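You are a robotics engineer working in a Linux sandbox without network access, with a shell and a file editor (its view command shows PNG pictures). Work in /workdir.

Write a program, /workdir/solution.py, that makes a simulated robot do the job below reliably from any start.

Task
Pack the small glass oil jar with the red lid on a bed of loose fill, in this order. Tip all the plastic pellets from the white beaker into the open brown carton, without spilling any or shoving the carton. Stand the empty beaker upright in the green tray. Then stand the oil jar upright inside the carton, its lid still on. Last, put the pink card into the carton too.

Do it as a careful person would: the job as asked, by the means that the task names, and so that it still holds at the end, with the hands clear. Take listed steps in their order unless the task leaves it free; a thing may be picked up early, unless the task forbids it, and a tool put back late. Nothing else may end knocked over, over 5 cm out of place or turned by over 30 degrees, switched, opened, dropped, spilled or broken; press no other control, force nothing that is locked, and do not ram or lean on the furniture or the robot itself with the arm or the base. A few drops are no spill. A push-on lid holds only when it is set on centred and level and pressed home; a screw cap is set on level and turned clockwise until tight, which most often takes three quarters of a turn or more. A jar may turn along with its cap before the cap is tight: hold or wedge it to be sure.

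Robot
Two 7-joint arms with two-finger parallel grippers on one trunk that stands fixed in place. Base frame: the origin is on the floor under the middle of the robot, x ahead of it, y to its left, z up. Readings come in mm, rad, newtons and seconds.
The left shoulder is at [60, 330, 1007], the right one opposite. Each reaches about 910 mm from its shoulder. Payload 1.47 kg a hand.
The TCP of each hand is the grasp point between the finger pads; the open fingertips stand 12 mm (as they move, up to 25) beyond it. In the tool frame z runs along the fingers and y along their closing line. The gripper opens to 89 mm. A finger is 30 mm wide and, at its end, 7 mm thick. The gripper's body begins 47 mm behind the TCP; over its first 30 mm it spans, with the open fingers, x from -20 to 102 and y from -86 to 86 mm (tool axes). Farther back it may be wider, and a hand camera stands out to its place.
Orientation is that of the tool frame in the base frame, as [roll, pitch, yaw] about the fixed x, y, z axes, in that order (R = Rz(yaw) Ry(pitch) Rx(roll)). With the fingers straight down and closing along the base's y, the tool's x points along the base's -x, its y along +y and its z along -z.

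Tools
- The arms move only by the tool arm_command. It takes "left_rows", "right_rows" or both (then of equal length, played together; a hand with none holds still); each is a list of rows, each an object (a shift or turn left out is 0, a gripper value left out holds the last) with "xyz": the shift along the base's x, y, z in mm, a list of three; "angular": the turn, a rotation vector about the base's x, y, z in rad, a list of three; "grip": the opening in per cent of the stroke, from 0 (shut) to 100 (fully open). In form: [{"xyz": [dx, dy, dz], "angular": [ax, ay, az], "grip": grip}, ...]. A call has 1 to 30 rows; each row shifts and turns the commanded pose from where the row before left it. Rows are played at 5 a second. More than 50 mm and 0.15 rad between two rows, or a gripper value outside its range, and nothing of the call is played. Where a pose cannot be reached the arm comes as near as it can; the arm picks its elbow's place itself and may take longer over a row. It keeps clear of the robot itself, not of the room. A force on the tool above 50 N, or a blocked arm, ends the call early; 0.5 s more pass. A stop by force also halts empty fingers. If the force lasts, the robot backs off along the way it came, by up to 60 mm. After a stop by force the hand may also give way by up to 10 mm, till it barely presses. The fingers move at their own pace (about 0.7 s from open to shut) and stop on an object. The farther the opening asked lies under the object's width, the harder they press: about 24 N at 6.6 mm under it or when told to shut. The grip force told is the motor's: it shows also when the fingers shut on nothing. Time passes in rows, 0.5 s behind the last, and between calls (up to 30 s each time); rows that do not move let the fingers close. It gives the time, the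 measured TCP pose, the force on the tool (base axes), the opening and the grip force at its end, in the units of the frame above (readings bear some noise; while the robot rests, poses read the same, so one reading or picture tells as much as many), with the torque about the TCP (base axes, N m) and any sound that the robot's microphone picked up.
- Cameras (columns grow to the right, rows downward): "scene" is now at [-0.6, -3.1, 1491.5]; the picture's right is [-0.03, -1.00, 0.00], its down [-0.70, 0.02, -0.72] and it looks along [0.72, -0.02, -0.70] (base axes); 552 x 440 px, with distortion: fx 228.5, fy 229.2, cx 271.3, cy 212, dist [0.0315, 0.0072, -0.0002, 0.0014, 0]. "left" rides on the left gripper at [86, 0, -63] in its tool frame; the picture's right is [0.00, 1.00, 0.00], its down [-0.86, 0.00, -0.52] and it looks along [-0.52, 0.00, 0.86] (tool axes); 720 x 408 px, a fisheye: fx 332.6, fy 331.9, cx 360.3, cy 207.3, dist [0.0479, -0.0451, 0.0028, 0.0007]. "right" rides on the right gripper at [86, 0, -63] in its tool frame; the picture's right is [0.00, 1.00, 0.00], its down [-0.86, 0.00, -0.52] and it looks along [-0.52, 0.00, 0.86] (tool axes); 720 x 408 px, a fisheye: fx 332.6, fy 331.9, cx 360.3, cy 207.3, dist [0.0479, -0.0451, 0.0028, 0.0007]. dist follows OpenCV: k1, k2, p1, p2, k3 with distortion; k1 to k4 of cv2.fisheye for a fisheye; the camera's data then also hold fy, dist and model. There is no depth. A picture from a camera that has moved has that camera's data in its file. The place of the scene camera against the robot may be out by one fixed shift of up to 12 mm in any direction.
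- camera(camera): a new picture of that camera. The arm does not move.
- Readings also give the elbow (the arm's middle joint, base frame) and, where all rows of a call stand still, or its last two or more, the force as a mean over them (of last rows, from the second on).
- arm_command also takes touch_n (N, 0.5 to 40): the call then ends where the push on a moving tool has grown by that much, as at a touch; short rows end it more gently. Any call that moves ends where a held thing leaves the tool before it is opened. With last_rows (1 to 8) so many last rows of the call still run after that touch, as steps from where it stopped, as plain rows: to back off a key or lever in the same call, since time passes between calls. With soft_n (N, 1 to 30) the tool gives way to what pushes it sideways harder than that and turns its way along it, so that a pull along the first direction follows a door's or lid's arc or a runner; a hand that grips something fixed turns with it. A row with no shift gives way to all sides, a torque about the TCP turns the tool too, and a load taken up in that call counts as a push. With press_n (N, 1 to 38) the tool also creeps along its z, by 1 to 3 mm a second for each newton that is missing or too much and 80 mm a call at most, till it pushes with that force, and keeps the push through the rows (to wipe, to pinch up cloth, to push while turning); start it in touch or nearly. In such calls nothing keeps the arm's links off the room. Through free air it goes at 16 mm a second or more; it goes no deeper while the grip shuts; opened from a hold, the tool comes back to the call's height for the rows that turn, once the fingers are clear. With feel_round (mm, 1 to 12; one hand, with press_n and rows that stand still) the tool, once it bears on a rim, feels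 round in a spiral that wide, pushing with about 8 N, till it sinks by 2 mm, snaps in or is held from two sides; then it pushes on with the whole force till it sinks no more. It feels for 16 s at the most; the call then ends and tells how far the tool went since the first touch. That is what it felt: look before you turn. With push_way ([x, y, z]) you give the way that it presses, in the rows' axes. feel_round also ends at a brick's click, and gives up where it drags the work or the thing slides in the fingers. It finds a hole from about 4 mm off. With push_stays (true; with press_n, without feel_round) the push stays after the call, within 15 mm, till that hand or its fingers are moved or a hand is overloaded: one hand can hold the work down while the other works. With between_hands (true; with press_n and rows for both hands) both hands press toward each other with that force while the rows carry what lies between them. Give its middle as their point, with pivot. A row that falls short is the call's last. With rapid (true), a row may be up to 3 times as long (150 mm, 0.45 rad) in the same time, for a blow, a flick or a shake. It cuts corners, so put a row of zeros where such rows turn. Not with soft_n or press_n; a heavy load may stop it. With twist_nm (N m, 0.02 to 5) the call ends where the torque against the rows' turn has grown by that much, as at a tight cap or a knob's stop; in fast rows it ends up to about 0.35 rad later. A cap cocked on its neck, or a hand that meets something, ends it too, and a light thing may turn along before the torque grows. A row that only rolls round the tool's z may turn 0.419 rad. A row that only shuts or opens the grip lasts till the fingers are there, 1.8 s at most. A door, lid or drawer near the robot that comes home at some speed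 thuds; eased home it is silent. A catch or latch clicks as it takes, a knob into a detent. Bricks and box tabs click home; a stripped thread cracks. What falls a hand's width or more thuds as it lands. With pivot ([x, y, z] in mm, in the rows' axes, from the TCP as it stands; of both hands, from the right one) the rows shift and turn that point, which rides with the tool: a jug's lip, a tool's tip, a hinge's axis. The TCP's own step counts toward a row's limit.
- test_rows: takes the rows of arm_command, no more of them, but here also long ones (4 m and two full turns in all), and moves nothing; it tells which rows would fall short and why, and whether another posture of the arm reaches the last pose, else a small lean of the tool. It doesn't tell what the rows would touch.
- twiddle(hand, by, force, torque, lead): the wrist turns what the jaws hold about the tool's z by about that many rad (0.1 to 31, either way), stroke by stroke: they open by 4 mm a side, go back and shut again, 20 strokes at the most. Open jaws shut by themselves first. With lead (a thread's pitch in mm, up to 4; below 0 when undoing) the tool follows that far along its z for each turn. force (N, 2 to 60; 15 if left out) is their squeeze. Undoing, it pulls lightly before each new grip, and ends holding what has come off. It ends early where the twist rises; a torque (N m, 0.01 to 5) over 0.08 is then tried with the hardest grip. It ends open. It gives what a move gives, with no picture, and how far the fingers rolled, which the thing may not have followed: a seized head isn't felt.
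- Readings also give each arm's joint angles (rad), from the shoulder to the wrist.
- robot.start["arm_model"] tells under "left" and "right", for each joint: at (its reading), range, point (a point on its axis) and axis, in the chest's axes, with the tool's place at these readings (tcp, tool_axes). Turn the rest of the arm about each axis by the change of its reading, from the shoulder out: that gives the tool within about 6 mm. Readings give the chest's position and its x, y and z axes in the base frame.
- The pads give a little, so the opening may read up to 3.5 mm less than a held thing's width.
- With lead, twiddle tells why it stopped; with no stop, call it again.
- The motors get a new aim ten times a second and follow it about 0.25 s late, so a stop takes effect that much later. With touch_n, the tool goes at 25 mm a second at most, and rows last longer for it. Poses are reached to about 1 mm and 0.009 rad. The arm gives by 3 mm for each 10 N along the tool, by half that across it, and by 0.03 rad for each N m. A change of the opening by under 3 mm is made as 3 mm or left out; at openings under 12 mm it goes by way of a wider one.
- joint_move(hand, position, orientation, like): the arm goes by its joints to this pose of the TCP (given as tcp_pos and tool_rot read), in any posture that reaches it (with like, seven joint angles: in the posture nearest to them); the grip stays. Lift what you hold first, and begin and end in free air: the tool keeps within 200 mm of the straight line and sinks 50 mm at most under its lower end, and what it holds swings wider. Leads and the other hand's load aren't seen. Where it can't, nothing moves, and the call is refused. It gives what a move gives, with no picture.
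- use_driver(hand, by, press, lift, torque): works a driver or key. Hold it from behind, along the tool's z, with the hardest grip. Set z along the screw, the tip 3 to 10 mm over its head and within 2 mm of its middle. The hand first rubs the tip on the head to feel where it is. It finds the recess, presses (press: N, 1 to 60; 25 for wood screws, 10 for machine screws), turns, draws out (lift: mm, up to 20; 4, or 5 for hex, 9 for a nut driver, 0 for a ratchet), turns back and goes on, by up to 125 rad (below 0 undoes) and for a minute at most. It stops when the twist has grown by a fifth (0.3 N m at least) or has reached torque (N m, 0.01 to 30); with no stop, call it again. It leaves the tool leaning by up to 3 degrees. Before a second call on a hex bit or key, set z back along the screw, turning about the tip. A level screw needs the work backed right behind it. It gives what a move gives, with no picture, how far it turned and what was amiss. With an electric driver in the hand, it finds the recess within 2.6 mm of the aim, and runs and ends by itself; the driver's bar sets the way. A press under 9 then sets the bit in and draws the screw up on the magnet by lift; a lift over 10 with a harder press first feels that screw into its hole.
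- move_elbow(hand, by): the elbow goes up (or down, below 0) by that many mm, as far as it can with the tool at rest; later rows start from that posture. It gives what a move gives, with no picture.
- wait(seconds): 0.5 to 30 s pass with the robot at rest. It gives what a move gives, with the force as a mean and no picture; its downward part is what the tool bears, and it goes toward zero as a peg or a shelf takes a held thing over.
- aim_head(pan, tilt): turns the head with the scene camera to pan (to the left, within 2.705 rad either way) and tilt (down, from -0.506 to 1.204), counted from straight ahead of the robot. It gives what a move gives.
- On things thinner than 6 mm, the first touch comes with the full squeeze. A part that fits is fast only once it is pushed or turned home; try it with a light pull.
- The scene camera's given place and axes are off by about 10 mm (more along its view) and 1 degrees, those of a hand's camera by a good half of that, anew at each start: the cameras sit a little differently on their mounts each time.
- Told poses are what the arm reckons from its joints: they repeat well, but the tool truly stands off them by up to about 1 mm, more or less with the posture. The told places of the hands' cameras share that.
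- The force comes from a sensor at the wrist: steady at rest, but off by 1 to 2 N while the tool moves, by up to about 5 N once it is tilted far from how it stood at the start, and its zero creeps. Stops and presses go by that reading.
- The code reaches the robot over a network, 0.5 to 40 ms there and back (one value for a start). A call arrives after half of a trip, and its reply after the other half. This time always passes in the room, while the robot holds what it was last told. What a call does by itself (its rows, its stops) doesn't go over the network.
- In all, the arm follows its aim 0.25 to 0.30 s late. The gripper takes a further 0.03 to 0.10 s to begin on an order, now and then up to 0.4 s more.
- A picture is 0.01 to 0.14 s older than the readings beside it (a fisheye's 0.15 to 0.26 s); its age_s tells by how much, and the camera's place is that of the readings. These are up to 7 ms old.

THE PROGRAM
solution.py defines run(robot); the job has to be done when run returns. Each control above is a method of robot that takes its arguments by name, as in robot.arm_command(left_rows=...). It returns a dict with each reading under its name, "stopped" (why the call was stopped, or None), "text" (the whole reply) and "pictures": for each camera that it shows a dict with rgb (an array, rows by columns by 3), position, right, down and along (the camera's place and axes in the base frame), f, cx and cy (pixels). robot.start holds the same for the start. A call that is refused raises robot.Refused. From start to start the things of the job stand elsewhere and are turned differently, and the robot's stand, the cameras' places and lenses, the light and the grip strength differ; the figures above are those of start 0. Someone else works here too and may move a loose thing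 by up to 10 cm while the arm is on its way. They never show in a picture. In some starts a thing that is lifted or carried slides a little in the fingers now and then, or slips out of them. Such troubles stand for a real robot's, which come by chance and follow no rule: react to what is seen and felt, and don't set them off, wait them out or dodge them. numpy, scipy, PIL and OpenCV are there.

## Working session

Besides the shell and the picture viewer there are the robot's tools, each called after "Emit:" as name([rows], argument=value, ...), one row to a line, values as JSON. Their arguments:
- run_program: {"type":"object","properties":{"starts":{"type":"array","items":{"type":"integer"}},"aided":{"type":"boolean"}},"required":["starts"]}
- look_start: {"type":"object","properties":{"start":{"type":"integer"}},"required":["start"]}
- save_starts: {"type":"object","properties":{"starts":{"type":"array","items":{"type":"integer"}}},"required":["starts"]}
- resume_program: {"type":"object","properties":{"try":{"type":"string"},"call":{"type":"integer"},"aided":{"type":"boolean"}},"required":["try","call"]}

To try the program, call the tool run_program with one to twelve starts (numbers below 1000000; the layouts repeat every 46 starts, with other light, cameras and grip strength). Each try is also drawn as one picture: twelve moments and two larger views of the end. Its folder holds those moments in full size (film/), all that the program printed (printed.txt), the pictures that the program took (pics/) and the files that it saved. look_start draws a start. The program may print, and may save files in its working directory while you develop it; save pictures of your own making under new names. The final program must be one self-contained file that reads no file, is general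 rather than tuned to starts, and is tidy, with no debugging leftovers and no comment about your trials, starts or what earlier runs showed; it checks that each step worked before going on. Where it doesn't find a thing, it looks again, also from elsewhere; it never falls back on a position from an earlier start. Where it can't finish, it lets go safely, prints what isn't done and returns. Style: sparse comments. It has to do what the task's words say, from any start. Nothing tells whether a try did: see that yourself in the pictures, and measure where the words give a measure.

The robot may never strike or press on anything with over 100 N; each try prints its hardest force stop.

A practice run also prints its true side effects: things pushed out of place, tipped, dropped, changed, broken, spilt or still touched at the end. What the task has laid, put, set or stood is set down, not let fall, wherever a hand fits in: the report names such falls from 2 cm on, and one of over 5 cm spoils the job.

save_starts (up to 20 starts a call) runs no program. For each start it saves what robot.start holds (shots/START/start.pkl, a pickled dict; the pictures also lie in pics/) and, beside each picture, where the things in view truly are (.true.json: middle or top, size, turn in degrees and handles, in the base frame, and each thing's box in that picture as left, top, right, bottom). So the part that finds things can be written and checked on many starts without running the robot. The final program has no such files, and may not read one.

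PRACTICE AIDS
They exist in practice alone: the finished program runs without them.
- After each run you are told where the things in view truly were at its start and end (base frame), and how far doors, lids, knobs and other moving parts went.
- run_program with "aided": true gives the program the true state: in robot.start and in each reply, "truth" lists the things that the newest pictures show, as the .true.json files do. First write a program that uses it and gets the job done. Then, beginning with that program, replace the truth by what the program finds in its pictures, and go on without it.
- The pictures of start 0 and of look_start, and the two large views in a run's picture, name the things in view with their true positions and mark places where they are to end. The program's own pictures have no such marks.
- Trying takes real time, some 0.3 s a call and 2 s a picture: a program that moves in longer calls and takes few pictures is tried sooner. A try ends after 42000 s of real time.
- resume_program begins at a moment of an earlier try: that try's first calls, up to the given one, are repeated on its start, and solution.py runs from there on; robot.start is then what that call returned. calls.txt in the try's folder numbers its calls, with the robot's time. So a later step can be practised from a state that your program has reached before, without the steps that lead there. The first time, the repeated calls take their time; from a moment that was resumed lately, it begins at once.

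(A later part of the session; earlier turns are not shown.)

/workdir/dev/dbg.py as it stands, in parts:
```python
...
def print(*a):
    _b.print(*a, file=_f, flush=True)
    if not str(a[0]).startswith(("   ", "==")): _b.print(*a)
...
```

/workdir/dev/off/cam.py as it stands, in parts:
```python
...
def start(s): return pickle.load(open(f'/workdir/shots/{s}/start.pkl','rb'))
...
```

View /workdir/runs/055_start137/film.png

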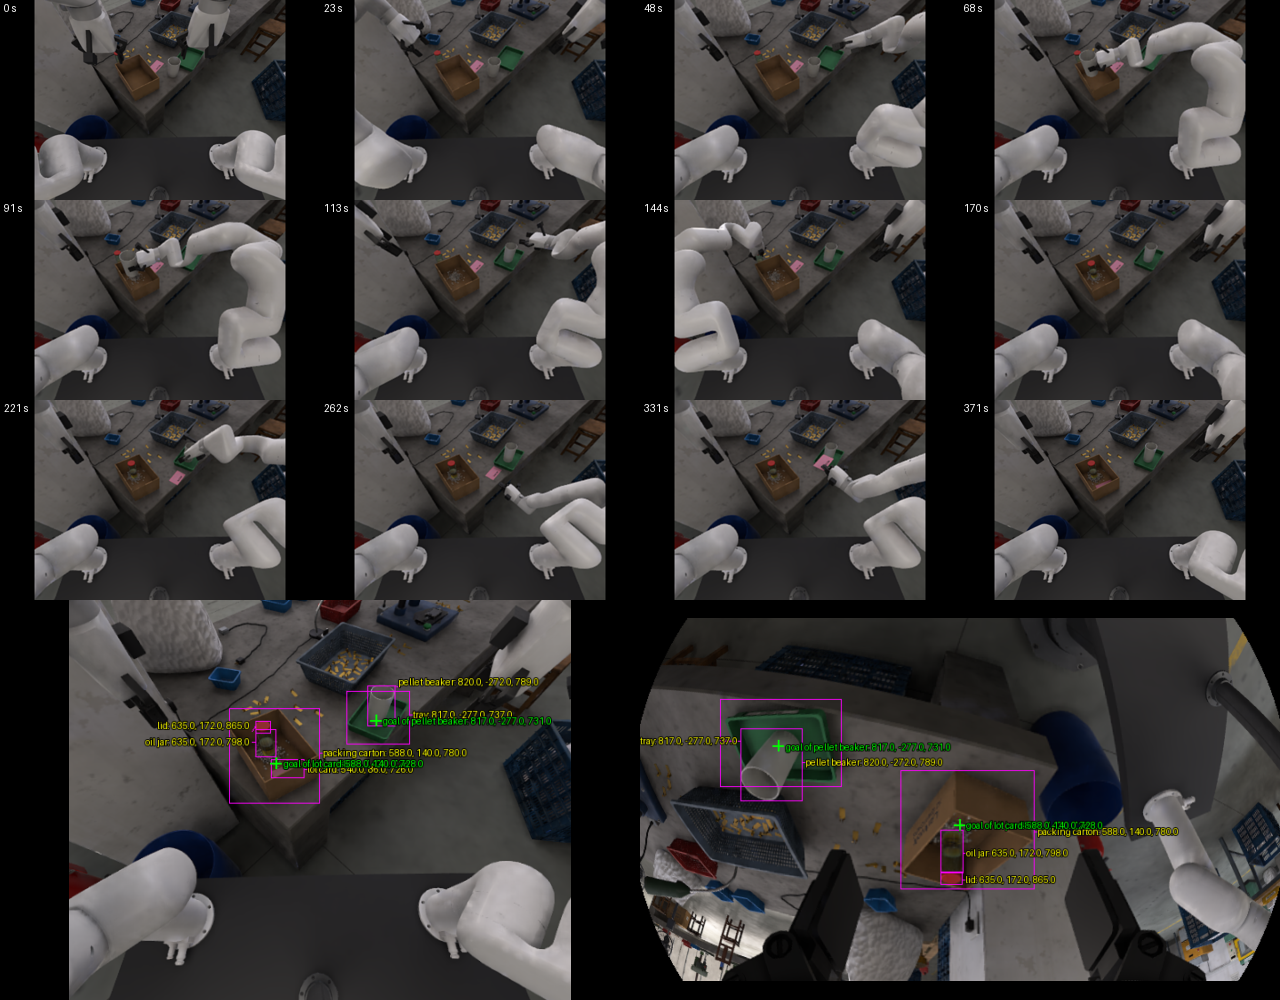

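View /workdir/runs/055_start142/film.png

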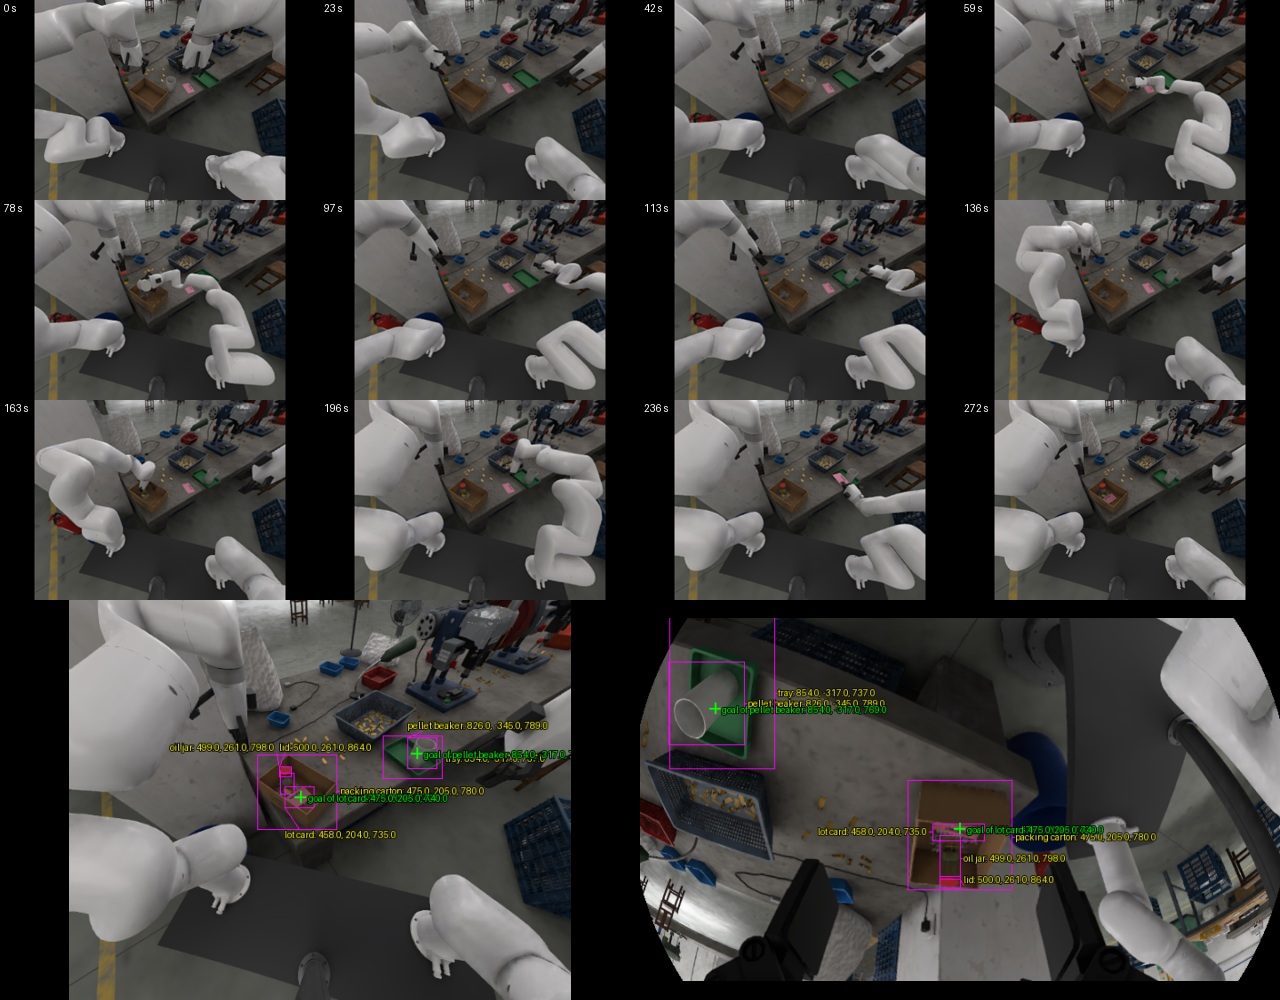

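```bash
cd /workdir/runs; ls 055_start137 055_start137/pics | head -120; tail -60 055_start137/calls.txt | cut -c1-220
```

```text
055_start137:
calls.txt
film
film.png
pics
printed.txt
solution.py

055_start137/pics:
000_left.json
000_left.png
000_right.json
000_right.png
000_scene.json
000_scene.png
002_left.json
002_left.png
004_right.json
004_right.png
008_right.json
008_right.png
015_right.json
015_right.png
019_left.json
019_left.png
026_left.json
026_left.png
030_right.json
030_right.png
039_right.json
039_right.png
043_right.json
043_right.png
046_right.json
046_right.png
055_left.json
055_left.png
068_right.json
068_right.png
073_left.json
073_left.png
082_right.json
082_right.png
090_left.json
090_left.png
094_left.json
094_left.png
096_right.json
096_right.png
100_left.json
100_left.png
103_left.json
103_left.png
110_left.json
110_left.png
114_right.json
114_right.png
116_left.json
116_left.png
124_left.json
124_left.png
128_right.json
128_right.png
133_right.json
133_right.png
141_right.json
141_right.png
153_right.json
153_right.png
159_right.json
159_right.png
169_right.json
169_right.png
176_right.json
176_right.png
188_right.json
188_right.png
193_right.json
193_right.png
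199_right.json
199_right.png
209_right.json
209_right.png
214_right.json
214_right.png
232_left.json
232_left.png
242_right.json
242_right.png
246_right.json
246_right.png
248_left.json
248_left.png
152 265.3 s arm_command
153 267.1 s arm_command
154 268.8 s arm_command
155 270.0 s arm_command
156 271.0 s wait
157 271.0 s camera
158 272.6 s arm_command
159 277.3 s arm_command
160 278.4 s wait
161 278.4 s camera
162 280.1 s arm_command
163 286.2 s arm_command
164 288.3 s arm_command
165 289.7 s arm_command
166 290.7 s wait
167 290.7 s camera
168 293.2 s arm_command
169 294.4 s arm_command
170 298.7 s arm_command
171 299.8 s arm_command
172 302.1 s arm_command
173 303.7 s arm_command
174 306.0 s arm_command
175 307.0 s wait
176 307.0 s camera
177 308.6 s arm_command
178 313.8 s arm_command
179 314.8 s wait
180 314.8 s camera
181 317.5 s arm_command
182 320.2 s arm_command
183 321.5 s arm_command
184 323.1 s arm_command
185 324.2 s arm_command
186 325.9 s arm_command
187 327.0 s arm_command
188 328.1 s arm_command
189 330.9 s arm_command
190 334.3 s joint_move
191 335.6 s joint_move
192 337.1 s joint_move
193 338.7 s joint_move
194 340.0 s joint_move
195 341.3 s joint_move
196 342.4 s wait
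197 342.4 s camera
198 345.0 s arm_command
199 350.6 s arm_command
200 351.7 s arm_command
201 354.8 s arm_command
202 357.7 s arm_command
203 359.3 s arm_command
204 362.5 s arm_command
205 363.5 s wait
206 363.5 s camera
207 368.8 s arm_command
208 369.8 s wait
209 369.8 s camera
210 371.0 s wait
211 371.0 s camera
```

```bash
cd /workdir/dev; cat > m.py <<'E'
import sys,glob,cv2,numpy as np
def mont(fs,cols,out,w=480):
    ims=[]
    for f in fs:
        im=cv2.imread(f);im=cv2.resize(im,(w,int(w*408/720)),interpolation=cv2.INTER_AREA)
        im=(255*(im/255.)**0.7).astype(np.uint8)
        cv2.putText(im,f.split('/')[-3][-8:]+' '+f.split('/')[-1][:-4],(4,16),0,0.5,(0,255,255),1);ims.append(im)
    while len(ims)%cols:ims.append(ims[0]*0)
    cv2.imwrite(out,np.vstack([np.hstack(ims[i:i+cols]) for i in range(0,len(ims),cols)]))
if __name__=='__main__':
    d='/workdir/runs/055_start137/pics/'
    mont([d+f'{n}_right.png' for n in (128,133,141,153,159,169,176,188,193,199,209,214)],3,'m0.png')
    fs=[]
    for r in sorted(glob.glob('/workdir/runs/055_*')):
        fs.append(sorted(glob.glob(r+'/pics/*_right.png'))[-2])
    mont(fs,3,'m1.png')
E
python3 m.py; sed -n 125,152p ../runs/055_start137/calls.txt
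```

```text
125 221.3 s camera
126 223.1 s arm_command
127 227.8 s arm_command
128 230.0 s arm_command
129 231.3 s arm_command
130 232.3 s wait
131 232.3 s camera
132 234.8 s arm_command
133 236.0 s arm_command
134 237.9 s arm_command
135 239.0 s arm_command
136 241.4 s arm_command
137 242.9 s arm_command
138 245.2 s arm_command
139 246.2 s wait
140 246.2 s camera
141 247.9 s arm_command
142 250.0 s joint_move
143 251.9 s joint_move
144 253.7 s joint_move
145 254.7 s wait
146 254.8 s camera
147 257.4 s arm_command
148 260.3 s arm_command
149 261.7 s arm_command
150 262.8 s arm_command
151 263.8 s wait
152 265.3 s arm_command
```

View /workdir/dev/m0.png

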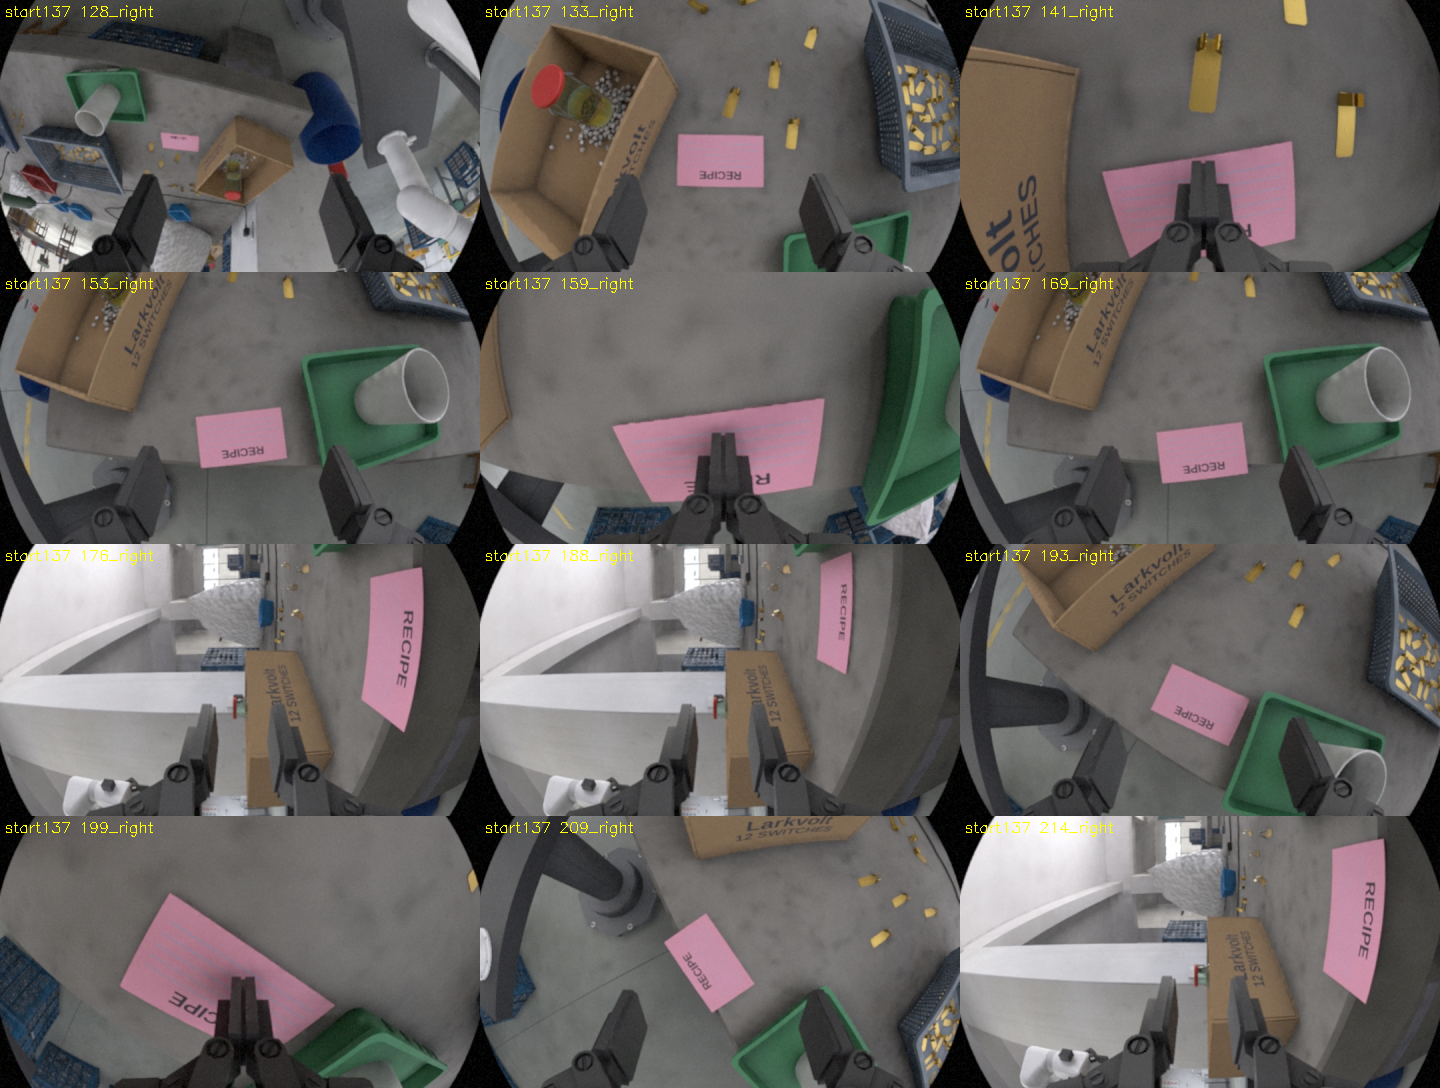

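View /workdir/dev/m1.png

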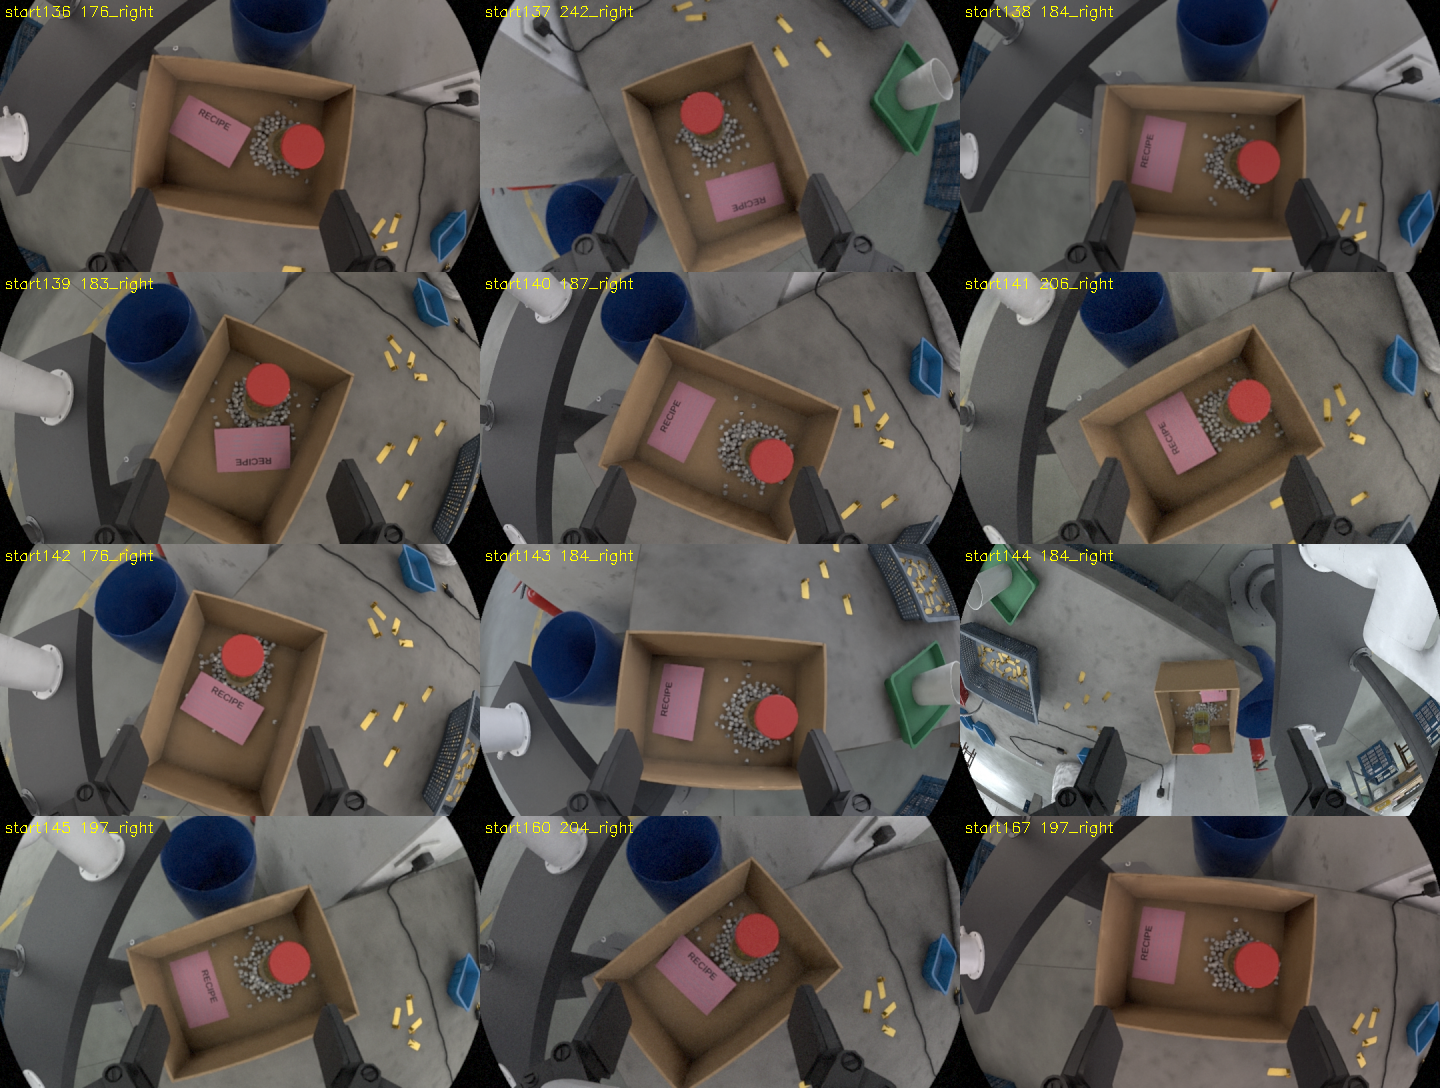

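Emit:
run_program(starts=[146,147,148,149,150,151,152,153,154,155,156,157])

```text
start 146: the program ran to its end; ended at 328 s after 193 calls; force stops 0; side effects: none; picture: runs/056_start146/film.png
truly, at the start (base frame, mm): pellet beaker middle [602.0, -147.0, 785.0], turned 13.0 degrees; packing carton middle [527.0, 195.0, 780.0], turned -43.0 degrees; tray middle [823.0, -295.0, 737.0], turned 133.0 degrees; oil jar middle [691.0, 338.0, 782.0], turned 130.0 degrees; lot card middle [493.0, -61.0, 721.0], turned -165.0 degrees
truly, at the end (base frame, mm): pellet beaker middle [830.0, -293.0, 789.0], turned -35.0 degrees; packing carton middle [528.0, 195.0, 780.0], turned -43.0 degrees; tray middle [823.0, -295.0, 737.0], turned 133.0 degrees; oil jar middle [480.0, 238.0, 798.0], turned 69.0 degrees; lot card middle [547.0, 181.0, 731.0], turned -109.0 degrees; lid middle [480.0, 238.0, 865.0], turned 69.0 degrees
While standing the jar in the carton: stopped in row 6 (left hand): the held thing left the tool; the commanded pose is now the measured one.
While standing the jar in the carton: stopped in row 7 (left hand): the held thing left the tool; the commanded pose is now the measured one.
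Done.

start 147: the program ran to its end; ended at 323 s after 182 calls; force stops 0; side effects: lot card was let fall 2 cm into its place; picture: runs/056_start147/film.png
truly, at the start (base frame, mm): pellet beaker middle [726.0, -166.0, 785.0], turned 48.0 degrees; packing carton middle [474.0, 52.0, 780.0], turned 43.0 degrees; tray middle [856.0, -455.0, 737.0], turned -133.0 degrees; oil jar middle [745.0, 279.0, 782.0], turned 73.0 degrees; lot card middle [575.0, -231.0, 721.0], turned -107.0 degrees
truly, at the end (base frame, mm): pellet beaker middle [826.0, -483.0, 789.0], turned 8.0 degrees; packing carton middle [474.0, 52.0, 780.0], turned 43.0 degrees; tray middle [856.0, -455.0, 737.0], turned -133.0 degrees; oil jar middle [515.0, 89.0, 798.0], turned 80.0 degrees; lot card middle [454.0, 64.0, 733.0], turned -68.0 degrees; lid middle [516.0, 89.0, 864.0], turned 80.0 degrees
While putting the card into the carton: the card was moved.
Done.

start 148: the program ran to its end; ended at 272 s after 153 calls; force stops 0; side effects: none; picture: runs/056_start148/film.png
truly, at the start (base frame, mm): pellet beaker middle [685.0, -174.0, 785.0], turned -10.0 degrees; packing carton middle [511.0, 89.0, 780.0], turned 126.0 degrees; tray middle [796.0, -433.0, 737.0], turned -50.0 degrees; oil jar middle [650.0, 301.0, 782.0], turned -113.0 degrees; lot card middle [511.0, -187.0, 721.0], turned 135.0 degrees; lid middle [650.0, 301.0, 849.0], turned -113.0 degrees
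truly, at the end (base frame, mm): pellet beaker middle [800.0, -432.0, 789.0], turned -47.0 degrees; packing carton middle [511.0, 89.0, 780.0], turned 126.0 degrees; tray middle [796.0, -433.0, 737.0], turned -50.0 degrees; oil jar middle [547.0, 41.0, 798.0], turned -142.0 degrees; lot card middle [471.0, 151.0, 726.0], turned -149.0 degrees; lid middle [548.0, 41.0, 864.0], turned -142.0 degrees; work lamp plug middle [677.0, 455.0, 860.0], turned 45.0 degrees
Done.

start 149: the program ran to its end; ended at 270 s after 153 calls; force stops 0; side effects: none; picture: runs/056_start149/film.png
truly, at the start (base frame, mm): pellet beaker middle [695.0, -46.0, 785.0], turned 45.0 degrees; packing carton middle [570.0, 151.0, 780.0], turned -42.0 degrees; tray middle [781.0, -280.0, 737.0], turned 120.0 degrees; oil jar middle [614.0, 405.0, 782.0], turned 84.0 degrees; lot card middle [509.0, -85.0, 721.0], turned -135.0 degrees
truly, at the end (base frame, mm): pellet beaker middle [786.0, -279.0, 789.0], turned 13.0 degrees; packing carton middle [570.0, 151.0, 780.0], turned -42.0 degrees; tray middle [781.0, -280.0, 737.0], turned 120.0 degrees; oil jar middle [606.0, 108.0, 798.0], turned 51.0 degrees; lot card middle [500.0, 173.0, 731.0], turned -43.0 degrees; lid middle [606.0, 107.0, 864.0], turned 51.0 degrees
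Done.

start 150: the program ran to its end; ended at 303 s after 183 calls; force stops 0; side effects: none; picture: runs/056_start150/film.png
truly, at the start (base frame, mm): pellet beaker middle [735.0, -124.0, 785.0], turned -147.0 degrees; packing carton middle [451.0, 74.0, 780.0], turned -124.0 degrees; tray middle [799.0, -304.0, 737.0], turned -135.0 degrees; oil jar middle [715.0, 285.0, 782.0], turned -69.0 degrees; lot card middle [617.0, -192.0, 721.0], turned 155.0 degrees
truly, at the end (base frame, mm): pellet beaker middle [776.0, -336.0, 789.0], turned -160.0 degrees; packing carton middle [451.0, 74.0, 780.0], turned -124.0 degrees; tray middle [799.0, -304.0, 737.0], turned -135.0 degrees; oil jar middle [490.0, 133.0, 798.0], turned -67.0 degrees; lot card middle [399.0, 24.0, 726.0], turned -38.0 degrees; lid middle [489.0, 132.0, 864.0], turned -67.0 degrees
While putting the card into the carton: the right hand fell short.
While putting the card into the carton: the card was moved.
Done.

start 151: the program ran to its end; ended at 316 s after 188 calls; force stops 0; side effects: none; picture: runs/056_start151/film.png
truly, at the start (base frame, mm): pellet beaker middle [588.0, -3.0, 785.0], turned 51.0 degrees; packing carton middle [401.0, 132.0, 780.0], turned -130.0 degrees; tray middle [835.0, -367.0, 737.0], turned 134.0 degrees; oil jar middle [641.0, 244.0, 782.0], turned 168.0 degrees; lot card middle [535.0, -152.0, 721.0], turned 129.0 degrees
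truly, at the end (base frame, mm): pellet beaker middle [838.0, -368.0, 789.0], turned -9.0 degrees; packing carton middle [401.0, 132.0, 780.0], turned -130.0 degrees; tray middle [835.0, -367.0, 737.0], turned 134.0 degrees; oil jar middle [445.0, 184.0, 798.0], turned -159.0 degrees; lot card middle [367.0, 95.0, 731.0], turned 109.0 degrees; lid middle [445.0, 184.0, 865.0], turned -159.0 degrees; work lamp plug middle [641.0, 490.0, 860.0], turned 45.0 degrees
While putting the card into the carton: the card is not where it was.
Done.

start 152: the program ran to its end; ended at 377 s after 210 calls; force stops 0; side effects: none; picture: runs/056_start152/film.png
truly, at the start (base frame, mm): pellet beaker middle [718.0, -117.0, 785.0], turned -5.0 degrees; packing carton middle [491.0, 39.0, 780.0], turned 22.0 degrees; tray middle [816.0, -322.0, 737.0], turned -53.0 degrees; oil jar middle [752.0, 328.0, 782.0], turned -52.0 degrees; lot card middle [566.0, -164.0, 721.0], turned 37.0 degrees
truly, at the end (base frame, mm): pellet beaker middle [823.0, -323.0, 789.0], turned -21.0 degrees; packing carton middle [491.0, 39.0, 780.0], turned 22.0 degrees; tray middle [816.0, -322.0, 737.0], turned -53.0 degrees; oil jar middle [546.0, 68.0, 798.0], turned -58.0 degrees; lot card middle [484.0, 14.0, 731.0], turned -42.0 degrees; lid middle [546.0, 69.0, 864.0], turned -58.0 degrees
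While putting the card into the carton: the jaws missed the card.
Done.

start 153: the program ran to its end; ended at 290 s after 160 calls; force stops 0; side effects: none; picture: runs/056_start153/film.png
truly, at the start (base frame, mm): pellet beaker middle [703.0, -147.0, 785.0], turned -23.0 degrees; packing carton middle [460.0, 148.0, 780.0], turned -43.0 degrees; tray middle [838.0, -317.0, 737.0], turned 123.0 degrees; oil jar middle [752.0, 384.0, 782.0], turned 22.0 degrees; lot card middle [573.0, -83.0, 721.0], turned 17.0 degrees
truly, at the end (base frame, mm): pellet beaker middle [841.0, -314.0, 789.0], turned -47.0 degrees; packing carton middle [460.0, 148.0, 780.0], turned -43.0 degrees; tray middle [838.0, -317.0, 737.0], turned 123.0 degrees; oil jar middle [412.0, 188.0, 798.0], turned -42.0 degrees; lot card middle [497.0, 141.0, 731.0], turned 75.0 degrees; lid middle [413.0, 188.0, 864.0], turned -42.0 degrees
Done.

start 154: the program ran to its end; ended at 295 s after 171 calls; force stops 0; side effects: none; picture: runs/056_start154/film.png
truly, at the start (base frame, mm): pellet beaker middle [704.0, -131.0, 785.0], turned 26.0 degrees; packing carton middle [518.0, 62.0, 780.0], turned 82.0 degrees; tray middle [856.0, -381.0, 737.0], turned 112.0 degrees; oil jar middle [692.0, 244.0, 782.0], turned -115.0 degrees; lot card middle [625.0, -223.0, 721.0], turned 155.0 degrees
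truly, at the end (base frame, mm): pellet beaker middle [860.0, -381.0, 789.0], turned -36.0 degrees; packing carton middle [518.0, 62.0, 780.0], turned 82.0 degrees; tray middle [856.0, -381.0, 737.0], turned 112.0 degrees; oil jar middle [524.0, 128.0, 798.0], turned -145.0 degrees; lot card middle [517.0, 25.0, 731.0], turned -168.0 degrees; lid middle [525.0, 128.0, 865.0], turned -145.0 degrees
While putting the card into the carton: the card was moved.
Done.

start 155: the program ran to its end; ended at 286 s after 169 calls; force stops 0; side effects: lot card was let fall 2 cm into its place; picture: runs/056_start155/film.png
truly, at the start (base frame, mm): pellet beaker middle [615.0, -72.0, 785.0], turned 164.0 degrees; packing carton middle [491.0, 146.0, 780.0], turned 71.0 degrees; tray middle [791.0, -370.0, 737.0], turned -63.0 degrees; oil jar middle [666.0, 361.0, 782.0], turned -98.0 degrees; lot card middle [503.0, -158.0, 721.0], turned 93.0 degrees
truly, at the end (base frame, mm): pellet beaker middle [794.0, -372.0, 789.0], turned 104.0 degrees; packing carton middle [491.0, 146.0, 780.0], turned 71.0 degrees; tray middle [791.0, -370.0, 737.0], turned -63.0 degrees; oil jar middle [504.0, 202.0, 798.0], turned 122.0 degrees; lot card middle [477.0, 138.0, 733.0], turned 155.0 degrees; lid middle [504.0, 203.0, 864.0], turned 122.0 degrees; work lamp plug middle [641.0, 490.0, 860.0], turned 45.0 degrees
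Done.

start 156: the program ran to its end; ended at 262 s after 155 calls; force stops 0; side effects: none; picture: runs/056_start156/film.png
truly, at the start (base frame, mm): pellet beaker middle [636.0, 95.0, 785.0], turned -136.0 degrees; packing carton middle [462.0, 218.0, 780.0], turned 29.0 degrees; tray middle [836.0, -260.0, 737.0], turned -32.0 degrees; oil jar middle [753.0, 449.0, 782.0], turned -86.0 degrees; lot card middle [593.0, -108.0, 721.0], turned -24.0 degrees
truly, at the end (base frame, mm): pellet beaker middle [843.0, -253.0, 789.0], turned 179.0 degrees; packing carton middle [462.0, 218.0, 780.0], turned 29.0 degrees; tray middle [836.0, -260.0, 737.0], turned -32.0 degrees; oil jar middle [518.0, 253.0, 798.0], turned -90.0 degrees; lot card middle [389.0, 195.0, 726.0], turned 114.0 degrees; lid middle [518.0, 253.0, 864.0], turned -90.0 degrees
Done.

start 157: the program ran to its end; ended at 313 s after 174 calls; force stops 0; side effects: none; picture: runs/056_start157/film.png
truly, at the start (base frame, mm): pellet beaker middle [635.0, -75.0, 785.0], turned -127.0 degrees; packing carton middle [441.0, 168.0, 780.0], turned -134.0 degrees; tray middle [837.0, -378.0, 737.0], turned -127.0 degrees; oil jar middle [584.0, 361.0, 782.0], turned -168.0 degrees; lot card middle [551.0, 6.0, 721.0], turned -130.0 degrees; lid middle [584.0, 361.0, 849.0], turned -168.0 degrees
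truly, at the end (base frame, mm): pellet beaker middle [813.0, -410.0, 789.0], turned 167.0 degrees; packing carton middle [441.0, 168.0, 780.0], turned -134.0 degrees; tray middle [837.0, -378.0, 737.0], turned -127.0 degrees; oil jar middle [479.0, 215.0, 798.0], turned 174.0 degrees; lot card middle [390.0, 147.0, 733.0], turned -83.0 degrees; lid middle [479.0, 215.0, 864.0], turned 174.0 degrees
Done.
```

View /workdir/runs/056_start146/film.png

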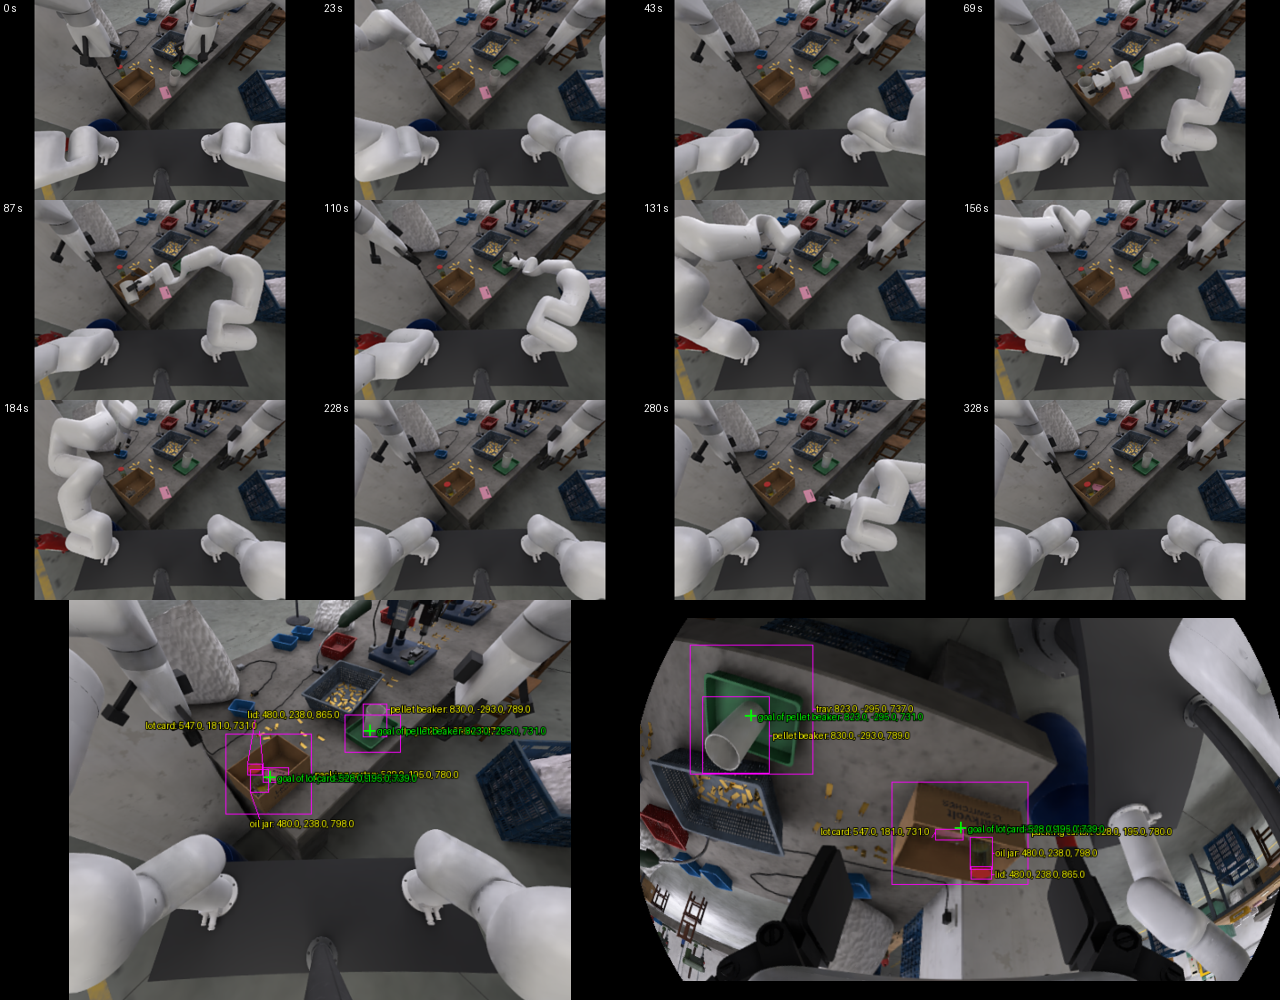

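```bash
cd /workdir/dev; ls ../runs/056_start146/pics/*.png | xargs -n1 basename | tr '\n' ' '; echo; ls ../runs/056_start150/pics/*.png | xargs -n1 basename | tr '\n' ' '; echo;  sed -n 105,183p ../runs/056_start150/calls.txt | tr '\n' ';'; cat src/d_body.py
```

```text
000_left.png 000_right.png 000_scene.png 002_left.png 004_right.png 008_right.png 016_right.png 020_left.png 027_left.png 031_right.png 039_right.png 043_right.png 046_right.png 055_left.png 068_right.png 073_left.png 082_right.png 090_left.png 094_left.png 097_left.png 101_left.png 111_left.png 116_left.png 120_left.png 123_left.png 133_left.png 138_left.png 141_left.png 145_left.png 151_left.png 155_right.png 157_left.png 165_left.png 169_right.png 173_right.png 180_right.png 190_right.png 194_right.png 208_left.png 219_right.png 225_right.png 227_left.png 
000_left.png 000_right.png 000_scene.png 002_left.png 004_right.png 008_right.png 015_right.png 019_left.png 026_left.png 030_right.png 039_right.png 043_right.png 046_right.png 055_left.png 068_right.png 073_left.png 084_right.png 093_left.png 096_left.png 098_right.png 102_left.png 105_left.png 112_left.png 116_right.png 118_left.png 126_left.png 130_right.png 137_right.png 142_right.png 149_right.png 154_right.png 159_right.png 166_right.png 176_right.png 184_right.png 198_left.png 208_right.png 214_right.png 216_left.png 
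105 174.5 s wait;106 174.5 s camera;107 175.6 s arm_command;108 180.3 s arm_command;109 181.3 s wait;110 182.5 s arm_command;111 183.5 s wait;112 183.5 s camera;113 184.5 s arm_command;114 186.0 s joint_move;115 187.4 s joint_move;116 188.4 s wait;117 188.4 s camera;118 190.1 s arm_command;119 196.1 s arm_command;120 198.2 s arm_command;121 199.5 s arm_command;122 200.5 s wait;123 200.5 s camera;124 201.6 s wait;125 204.2 s arm_command;126 205.3 s arm_command;127 206.3 s wait;128 206.3 s camera;129 208.1 s arm_command;130 211.9 s arm_command;131 212.9 s wait;132 212.9 s camera;133 214.6 s arm_command;134 221.4 s arm_command;135 223.5 s arm_command;136 224.8 s arm_command;137 225.8 s wait;138 225.8 s camera;139 228.0 s arm_command;140 229.1 s arm_command;141 234.6 s arm_command;142 235.7 s arm_command;143 238.0 s arm_command;144 239.5 s arm_command;145 241.8 s arm_command;146 242.8 s wait;147 242.8 s camera;148 244.5 s arm_command;149 246.1 s joint_move;150 247.6 s joint_move;151 249.1 s joint_move;152 250.6 s joint_move;153 251.6 s wait;154 251.6 s camera;155 254.2 s arm_command;156 257.1 s arm_command;157 258.4 s arm_command;158 259.7 s arm_command;159 260.9 s arm_command;160 262.2 s arm_command;161 263.3 s arm_command;162 264.4 s arm_command;163 267.1 s arm_command;164 273.6 s arm_command;165 274.6 s wait;166 274.6 s camera;167 277.3 s arm_command;168 282.8 s arm_command;169 283.9 s arm_command;170 286.8 s arm_command;171 289.7 s arm_command;172 291.2 s arm_command;173 292.9 s arm_command;174 293.9 s wait;175 293.9 s camera;176 295.8 s joint_move;177 297.4 s joint_move;178 298.9 s joint_move;179 300.5 s joint_move;180 301.5 s wait;181 301.5 s camera;182 302.7 s wait;183 302.7 s camera;# ---------------------------------------------------------------- moving and looking

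THINGS = ("carton", "tray", "beaker", "jar", "card")
OTHER = {"left": "right", "right": "left"}
SIDE = {"left": 1, "right": -1}
CAMERA = np.array([86.0, 0.0, -63.0])
LOOKOUTS = [(320, 380, 1210), (430, 220, 1230), (470, 400, 1130), (300, 150, 1290)]


class Body:
    """The robot's arms and cameras, and what is known of the room."""

    def __init__(self, robot):
        self.robot = robot
        self.state = dict(robot.start)
        self.rng = np.random.default_rng(1)
        self.arms = {hand: Arm(robot.start, hand) for hand in OTHER}
        self.aims = {hand: self.pose(hand) for hand in OTHER}
        self.white = {hand: View(robot.start["pictures"][hand]).white for hand in OTHER}
        self.mounts = {hand: np.zeros(6) for hand in OTHER}
        self.finger_shots = {hand: [] for hand in OTHER}
        self.held = dict.fromkeys(OTHER)
        self.exits = {hand: [] for hand in OTHER}
        self.bench = None
        self.things = {}
        self.variety = 0.0
        self.leeway = 60.0

    def call(self, control, **arguments):
        try:
            reply = getattr(self.robot, control)(**arguments)
        except self.robot.Refused as refusal:
            raise Trouble(f"{control} was refused: {refusal}")
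        self.state.update(reply)
        if any(word in (reply.get("stopped") or "") for word in ("blocked", "limit")):
            self.leeway += 10
        return reply

    def pose(self, hand):
        rot = Rotation.from_euler("xyz", self.state[hand + "_tool_rot"]).as_matrix()
        return np.array(self.state[hand + "_tcp_pos"]), rot

    def posture(self, hand):
        return np.array(self.state[hand + "_joint angles"])

    def width(self, hand):
        return self.state[hand + "_gripper_width"]

    def room(self, hand):
        """Everything that this arm must keep off, by name."""
        bench, extra = self.bench, 2 * self.leeway
        room = {
            "bench": box(Place(level(bench.world([1500, 600, 0]), 0), bench.yaw), (3000, 1200, BENCH_Z)),
            "pillar": box(Place(level(bench.world([-320, 850, 0]), 0), bench.yaw), (600 + extra, 600 + extra, 3000)),
            "plug": box(Place(bench.world([-5, 618, 0]), bench.yaw), (44, 46, 165)),
            "basket": box(Place(bench.world([795, 447, 0]), bench.yaw + 9 * DEG), (400, 320, 105)),
            "plate": box(Place(np.zeros(3)), (330, 960, 742)),
            "mast": post(np.array([-40.0, 0, 0]), 70, 1600),
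            "shoulder": post(level(self.arms[hand].points[0], 0), 62, 1010),
        }
        other = OTHER[hand]
        arm, posture = self.arms[other], self.posture(other)[None]
        centres, radii = arm.balls(posture, Key(*self.pose(other)))
        upper = np.linspace(arm.points[0], arm.links(posture)[2][0, 3], 4)[:3]
        room["other arm"] = cloud(np.r_[np.c_[centres[0], radii + 25][radii >= 23], np.c_[upper, np.full(3, 100)]])
        room["other shoulder"] = post(level(arm.points[0], 0), 95, 1010)
        for name, place in self.things.items():
            if name == "carton" or name == "tray":
                room[name] = box(place, CARTON if name == "carton" else TRAY, hollow=True)
            elif name != "card" and name not in self.held.values():
                room[name] = post(place.pos, *((BEAKER_R, BEAKER_H) if name == "beaker" else (JAR_R, JAR_H)))
        return room

    def plan(self, hand, stages, free=True):
        if self.variety:
            shuffled = [replace(route, cost=route.cost + self.rng.uniform(0, self.variety)) for route in stages[0]]
            stages = [shuffled, *stages[1:]]
        return self.arms[hand].plan(stages, self.room(hand), self.posture(hand), free, self.rng)

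    def begin(self, hand, stages, free=True):
        """Plan the stages, go to where the first begins and give the keys of its route."""
        for _ in range(4):
            best = self.plan(hand, stages, free)
            if not best:
                continue
            _, posture, _, routes = best
            keys = routes[0].keys
            if posture is None:
                self.move(hand, keys[:1])
                return keys
            if self.transfer(hand, posture, keys[0]):
                return keys
        self.give_up(f"the {hand} arm finds no clear way")

    def give_up(self, why):
        """End a step for want of a way; the next try may pass closer to the pillar."""
        self.leeway = max(0.0, self.leeway - 6)
        raise Trouble(why)

    def transfer(self, hand, goal, key):
        """Swing the arm into another posture through free air; gives whether it got there."""
        key = Key(key.pos, key.rot, max(key.width, self.width(hand)), key.load)
        stops = self.arms[hand].swing(self.posture(hand), goal, key, self.room(hand), self.rng)
        return bool(stops) and all(self.hop(hand, self.posture(hand), stop) for stop in stops)

    def hop(self, hand, start, goal):
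        """Turn the joints evenly from one posture to another, in parts if the way is long, bent or refused."""
        pos, rot, _, _ = self.arms[hand].links(np.linspace(start, goal, 9))
        bend, length = pos - np.linspace(pos[0], pos[-1], 9), norm(goal - start)
        if length < 1.25 and norm(bend).max() < 50 and bend[:, 2].min() > -20:
            try:
                reply = self.call("joint_move", hand=hand, position=pos[-1].tolist(), like=goal.tolist(),
                                  orientation=Rotation.from_matrix(rot[-1]).as_euler("xyz").tolist())
            except Trouble:
                if length < 0.3:
                    return False
            else:
                self.aims[hand] = self.pose(hand) if reply["stopped"] else (pos[-1], rot[-1])
                if reply["stopped"]:
                    raise Trouble(reply["stopped"])
                return abs(self.posture(hand) - goal).max() < 0.5
        stops = np.linspace(start, goal, max(3, 2 + int(length / 1.2)))
        return all(self.hop(hand, *pair) for pair in zip(stops, stops[1:]))

    def move(self, hand, keys, step=32.0, swivel=0.12, **options):
        """Go straight from key to key. Gives whether a touch that was asked for ended the move."""
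        pos, rot = self.aims[hand]
        steps = []
        for key in keys:
            change = np.r_[key.pos - pos, turn_between(rot, key.rot)]
            count = int(np.ceil(max(norm(change[:3]) / step, norm(change[3:]) / swivel, 1)))
            steps += [change / count] * count
            pos, rot = key.pos, key.rot
        if step > 12:
            steps = [steps[0] / 3, steps[0] * 2 / 3] + steps[1:]
            steps = steps[:-1] + [steps[-1] * 2 / 3, steps[-1] / 3]
        rows = [{"xyz": change[:3].tolist(), "angular": change[3:].tolist()} for change in steps]
        for first in range(0, len(rows), 30):
            stopped = self.call("arm_command", **{hand + "_rows": rows[first:first + 30]}, **options)["stopped"]
            if stopped:
                self.aims[hand] = self.pose(hand)
                if "touch_n" in options and "as much as was asked" in stopped:
                    return True
                raise Trouble(stopped)
        now_pos, now_rot = self.pose(hand)
        astray = norm(now_pos - pos) > 6 or norm(turn_between(now_rot, rot)) > 0.06
        self.aims[hand] = (now_pos, now_rot) if astray else (pos, rot)
        if astray:
            self.leeway += 10 * (norm(self.state[hand + "_force"]) > 10)
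            raise Trouble(f"the {hand} hand fell short")
        return False

    def shift(self, hand, by, **options):
        pos, rot = self.aims[hand]
        return self.move(hand, [Key(pos + by, rot)], **options)

    def grip(self, hand, width):
        """Drive the jaws toward this opening and give the opening that results."""
        self.call("arm_command", **{hand + "_rows": [{"grip": min(100.0, width / 0.888)}, {}]})
        return self.width(hand)

    def leave(self, hand):
        """Take the way out that was noted on the way in."""
        while self.exits[hand]:
            key = self.exits[hand].pop()
            self.move(hand, [key], step=key.step, swivel=min(0.12, key.step / 100))

    def develop(self, hand, picture):
        view = View(picture, self.white[hand])
        shots = self.finger_shots[hand]
        if self.width(hand) > 88 and len(shots) < 5 and not self.exits[hand]:
            shots.append(view.light)
            error = calibrate(view, np.mean(shots, 0), *self.pose(hand), self.width(hand))
            self.mounts[hand] = self.mounts[hand] if error is None else error
        view.mount(self.mounts[hand])
        return view

    def look(self, hand):
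        self.call("wait", seconds=0.5)
        return self.develop(hand, self.call("camera", camera=hand)["pictures"][hand])

    def find(self, view, name, anywhere):
        """Where the picture shows a thing on the bench, near its last place unless anywhere will do; else None."""
        last = self.things.get(name)
        foot = last.pos[2] if last else BENCH_Z
        middle, span = (last.pos, 160) if last and not anywhere else (level(self.bench.world([450, 300, 0]), foot), 600)

        def allowed(points):
            x, y, _ = np.moveaxis(self.bench.local(points), -1, 0)
            return (x > -20) & (x < 1100) & (y > -40) & (y < 750) & (norm((points - middle)[..., :2]) < span)

        if name != "beaker":
            return find_solid(view, name, allowed, foot)
        rim, score = find_rim(view, middle + UP * BEAKER_H, min(span, 450), allowed)
        rim = fit_rim(view, rim) if score > 0.015 else None
        return None if rim is None else Place(level(rim, foot))

    def notice(self, view, names=THINGS, anywhere=False):
        """Update the places of the things that a picture shows, and give their names."""
        seen = []
        for name in names:
            place = None if name in self.held.values() else self.find(view, name, anywhere)
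            if place:
                place.doubt = 1.5 + 0.012 * norm(place.pos - view.pos) ** 2 / max(view.pos[2] - place.pos[2], 50)
                last = self.things.get(name, place)
                if place.doubt < 1.3 * last.doubt or apart(place, last) > 2 * place.doubt:
                    self.things[name] = place
                seen.append(name)
        return seen

    def see(self, name, hand):
        """A thing's place, confirmed by a new picture from this hand."""
        if name not in self.notice(self.look(hand)):
            raise Trouble(f"the {name} is not where it was")
        return self.things[name]

    def headings(self, hand, point, reach, step):
        """Headings to both sides of the one that leads from this hand's shoulder to the point."""
        way = point - self.arms[hand].points[0]
        return np.arctan2(way[1], way[0]) + np.arange(-reach, reach + 1, step) * DEG

    def look_down(self, hand, point, height):
        """Take a picture from straight above a point; gives it and the names of the things it shows."""
        routes = []
        for yaw in self.headings(hand, point, 90, 30):
            for roll, pitch in ((0, 52), (np.pi, 122)):
                rot = tool(yaw, pitch * DEG, roll)
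                routes.append(Route([Key(point + UP * height - rot @ CAMERA, rot)]))
        self.begin(hand, [routes])
        view = self.look(hand)
        return view, self.notice(view)

    def stand_by(self, hand, target, lookout=0):
        """Hold a hand high on its own side, with its camera facing the target."""
        routes = []
        for back in (0, 60, 120):
            eye = np.array(LOOKOUTS[lookout]) * (1, SIDE[hand], 1) + np.array([-0.5, 0.5 * SIDE[hand], 0.7]) * back
            sight = target - eye
            pitch = np.arctan2(-sight[2], norm(sight[:2])) + 35 * DEG
            rot = tool(np.arctan2(sight[1], sight[0]), pitch, np.pi)
            routes.append(Route([Key(eye - rot @ CAMERA, rot)], back / 200))
        self.begin(hand, [routes])

    def search(self, name, hands):
        """A thing's present place, seen by these hands from where they are or else from other lookouts."""
        if any(name in self.notice(self.look(hand)) for hand in hands):
            return self.things[name]
        last = self.things.get(name)
        for lookout in (1, 2, 3, 0):
            for hand in hands:
                target = last.pos if last else self.bench.world([400 - 200 * SIDE[hand], 250 + 150 * SIDE[hand], 0])
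                try:
                    self.stand_by(hand, target, lookout)
                except Trouble:
                    continue
                found = self.notice(self.look(hand), [name], anywhere=True)
                self.stand_by(hand, target)
                if found:
                    return self.things[name]
        raise Trouble(f"the {name} is nowhere to be seen")
```

```bash
cd /workdir; cmp solution.py dev/sol_055.py && cat > solution.py <<'E'
def run(robot):
    for k, v in robot.start.items():
        if k not in ("pictures", "arm_model"):
            print(k, v)
E
cd dev; python3 - <<'E'
from m import *
d='/workdir/runs/056_start146/pics/'
fs=[d+f'{n}_left.png' for n in ('101','111','116','123','133','138')]
d='/workdir/runs/056_start150/pics/'
fs+=[d+f'{n}_right.png' for n in ('130','137','142','149','154','159')]
mont(fs,3,'m0.png')
mont([sorted(glob.glob(r+'/pics/*_right.png'))[-2] for r in sorted(glob.glob('/workdir/runs/056_*'))],3,'m1.png')
E
```

```text
(no output)
```

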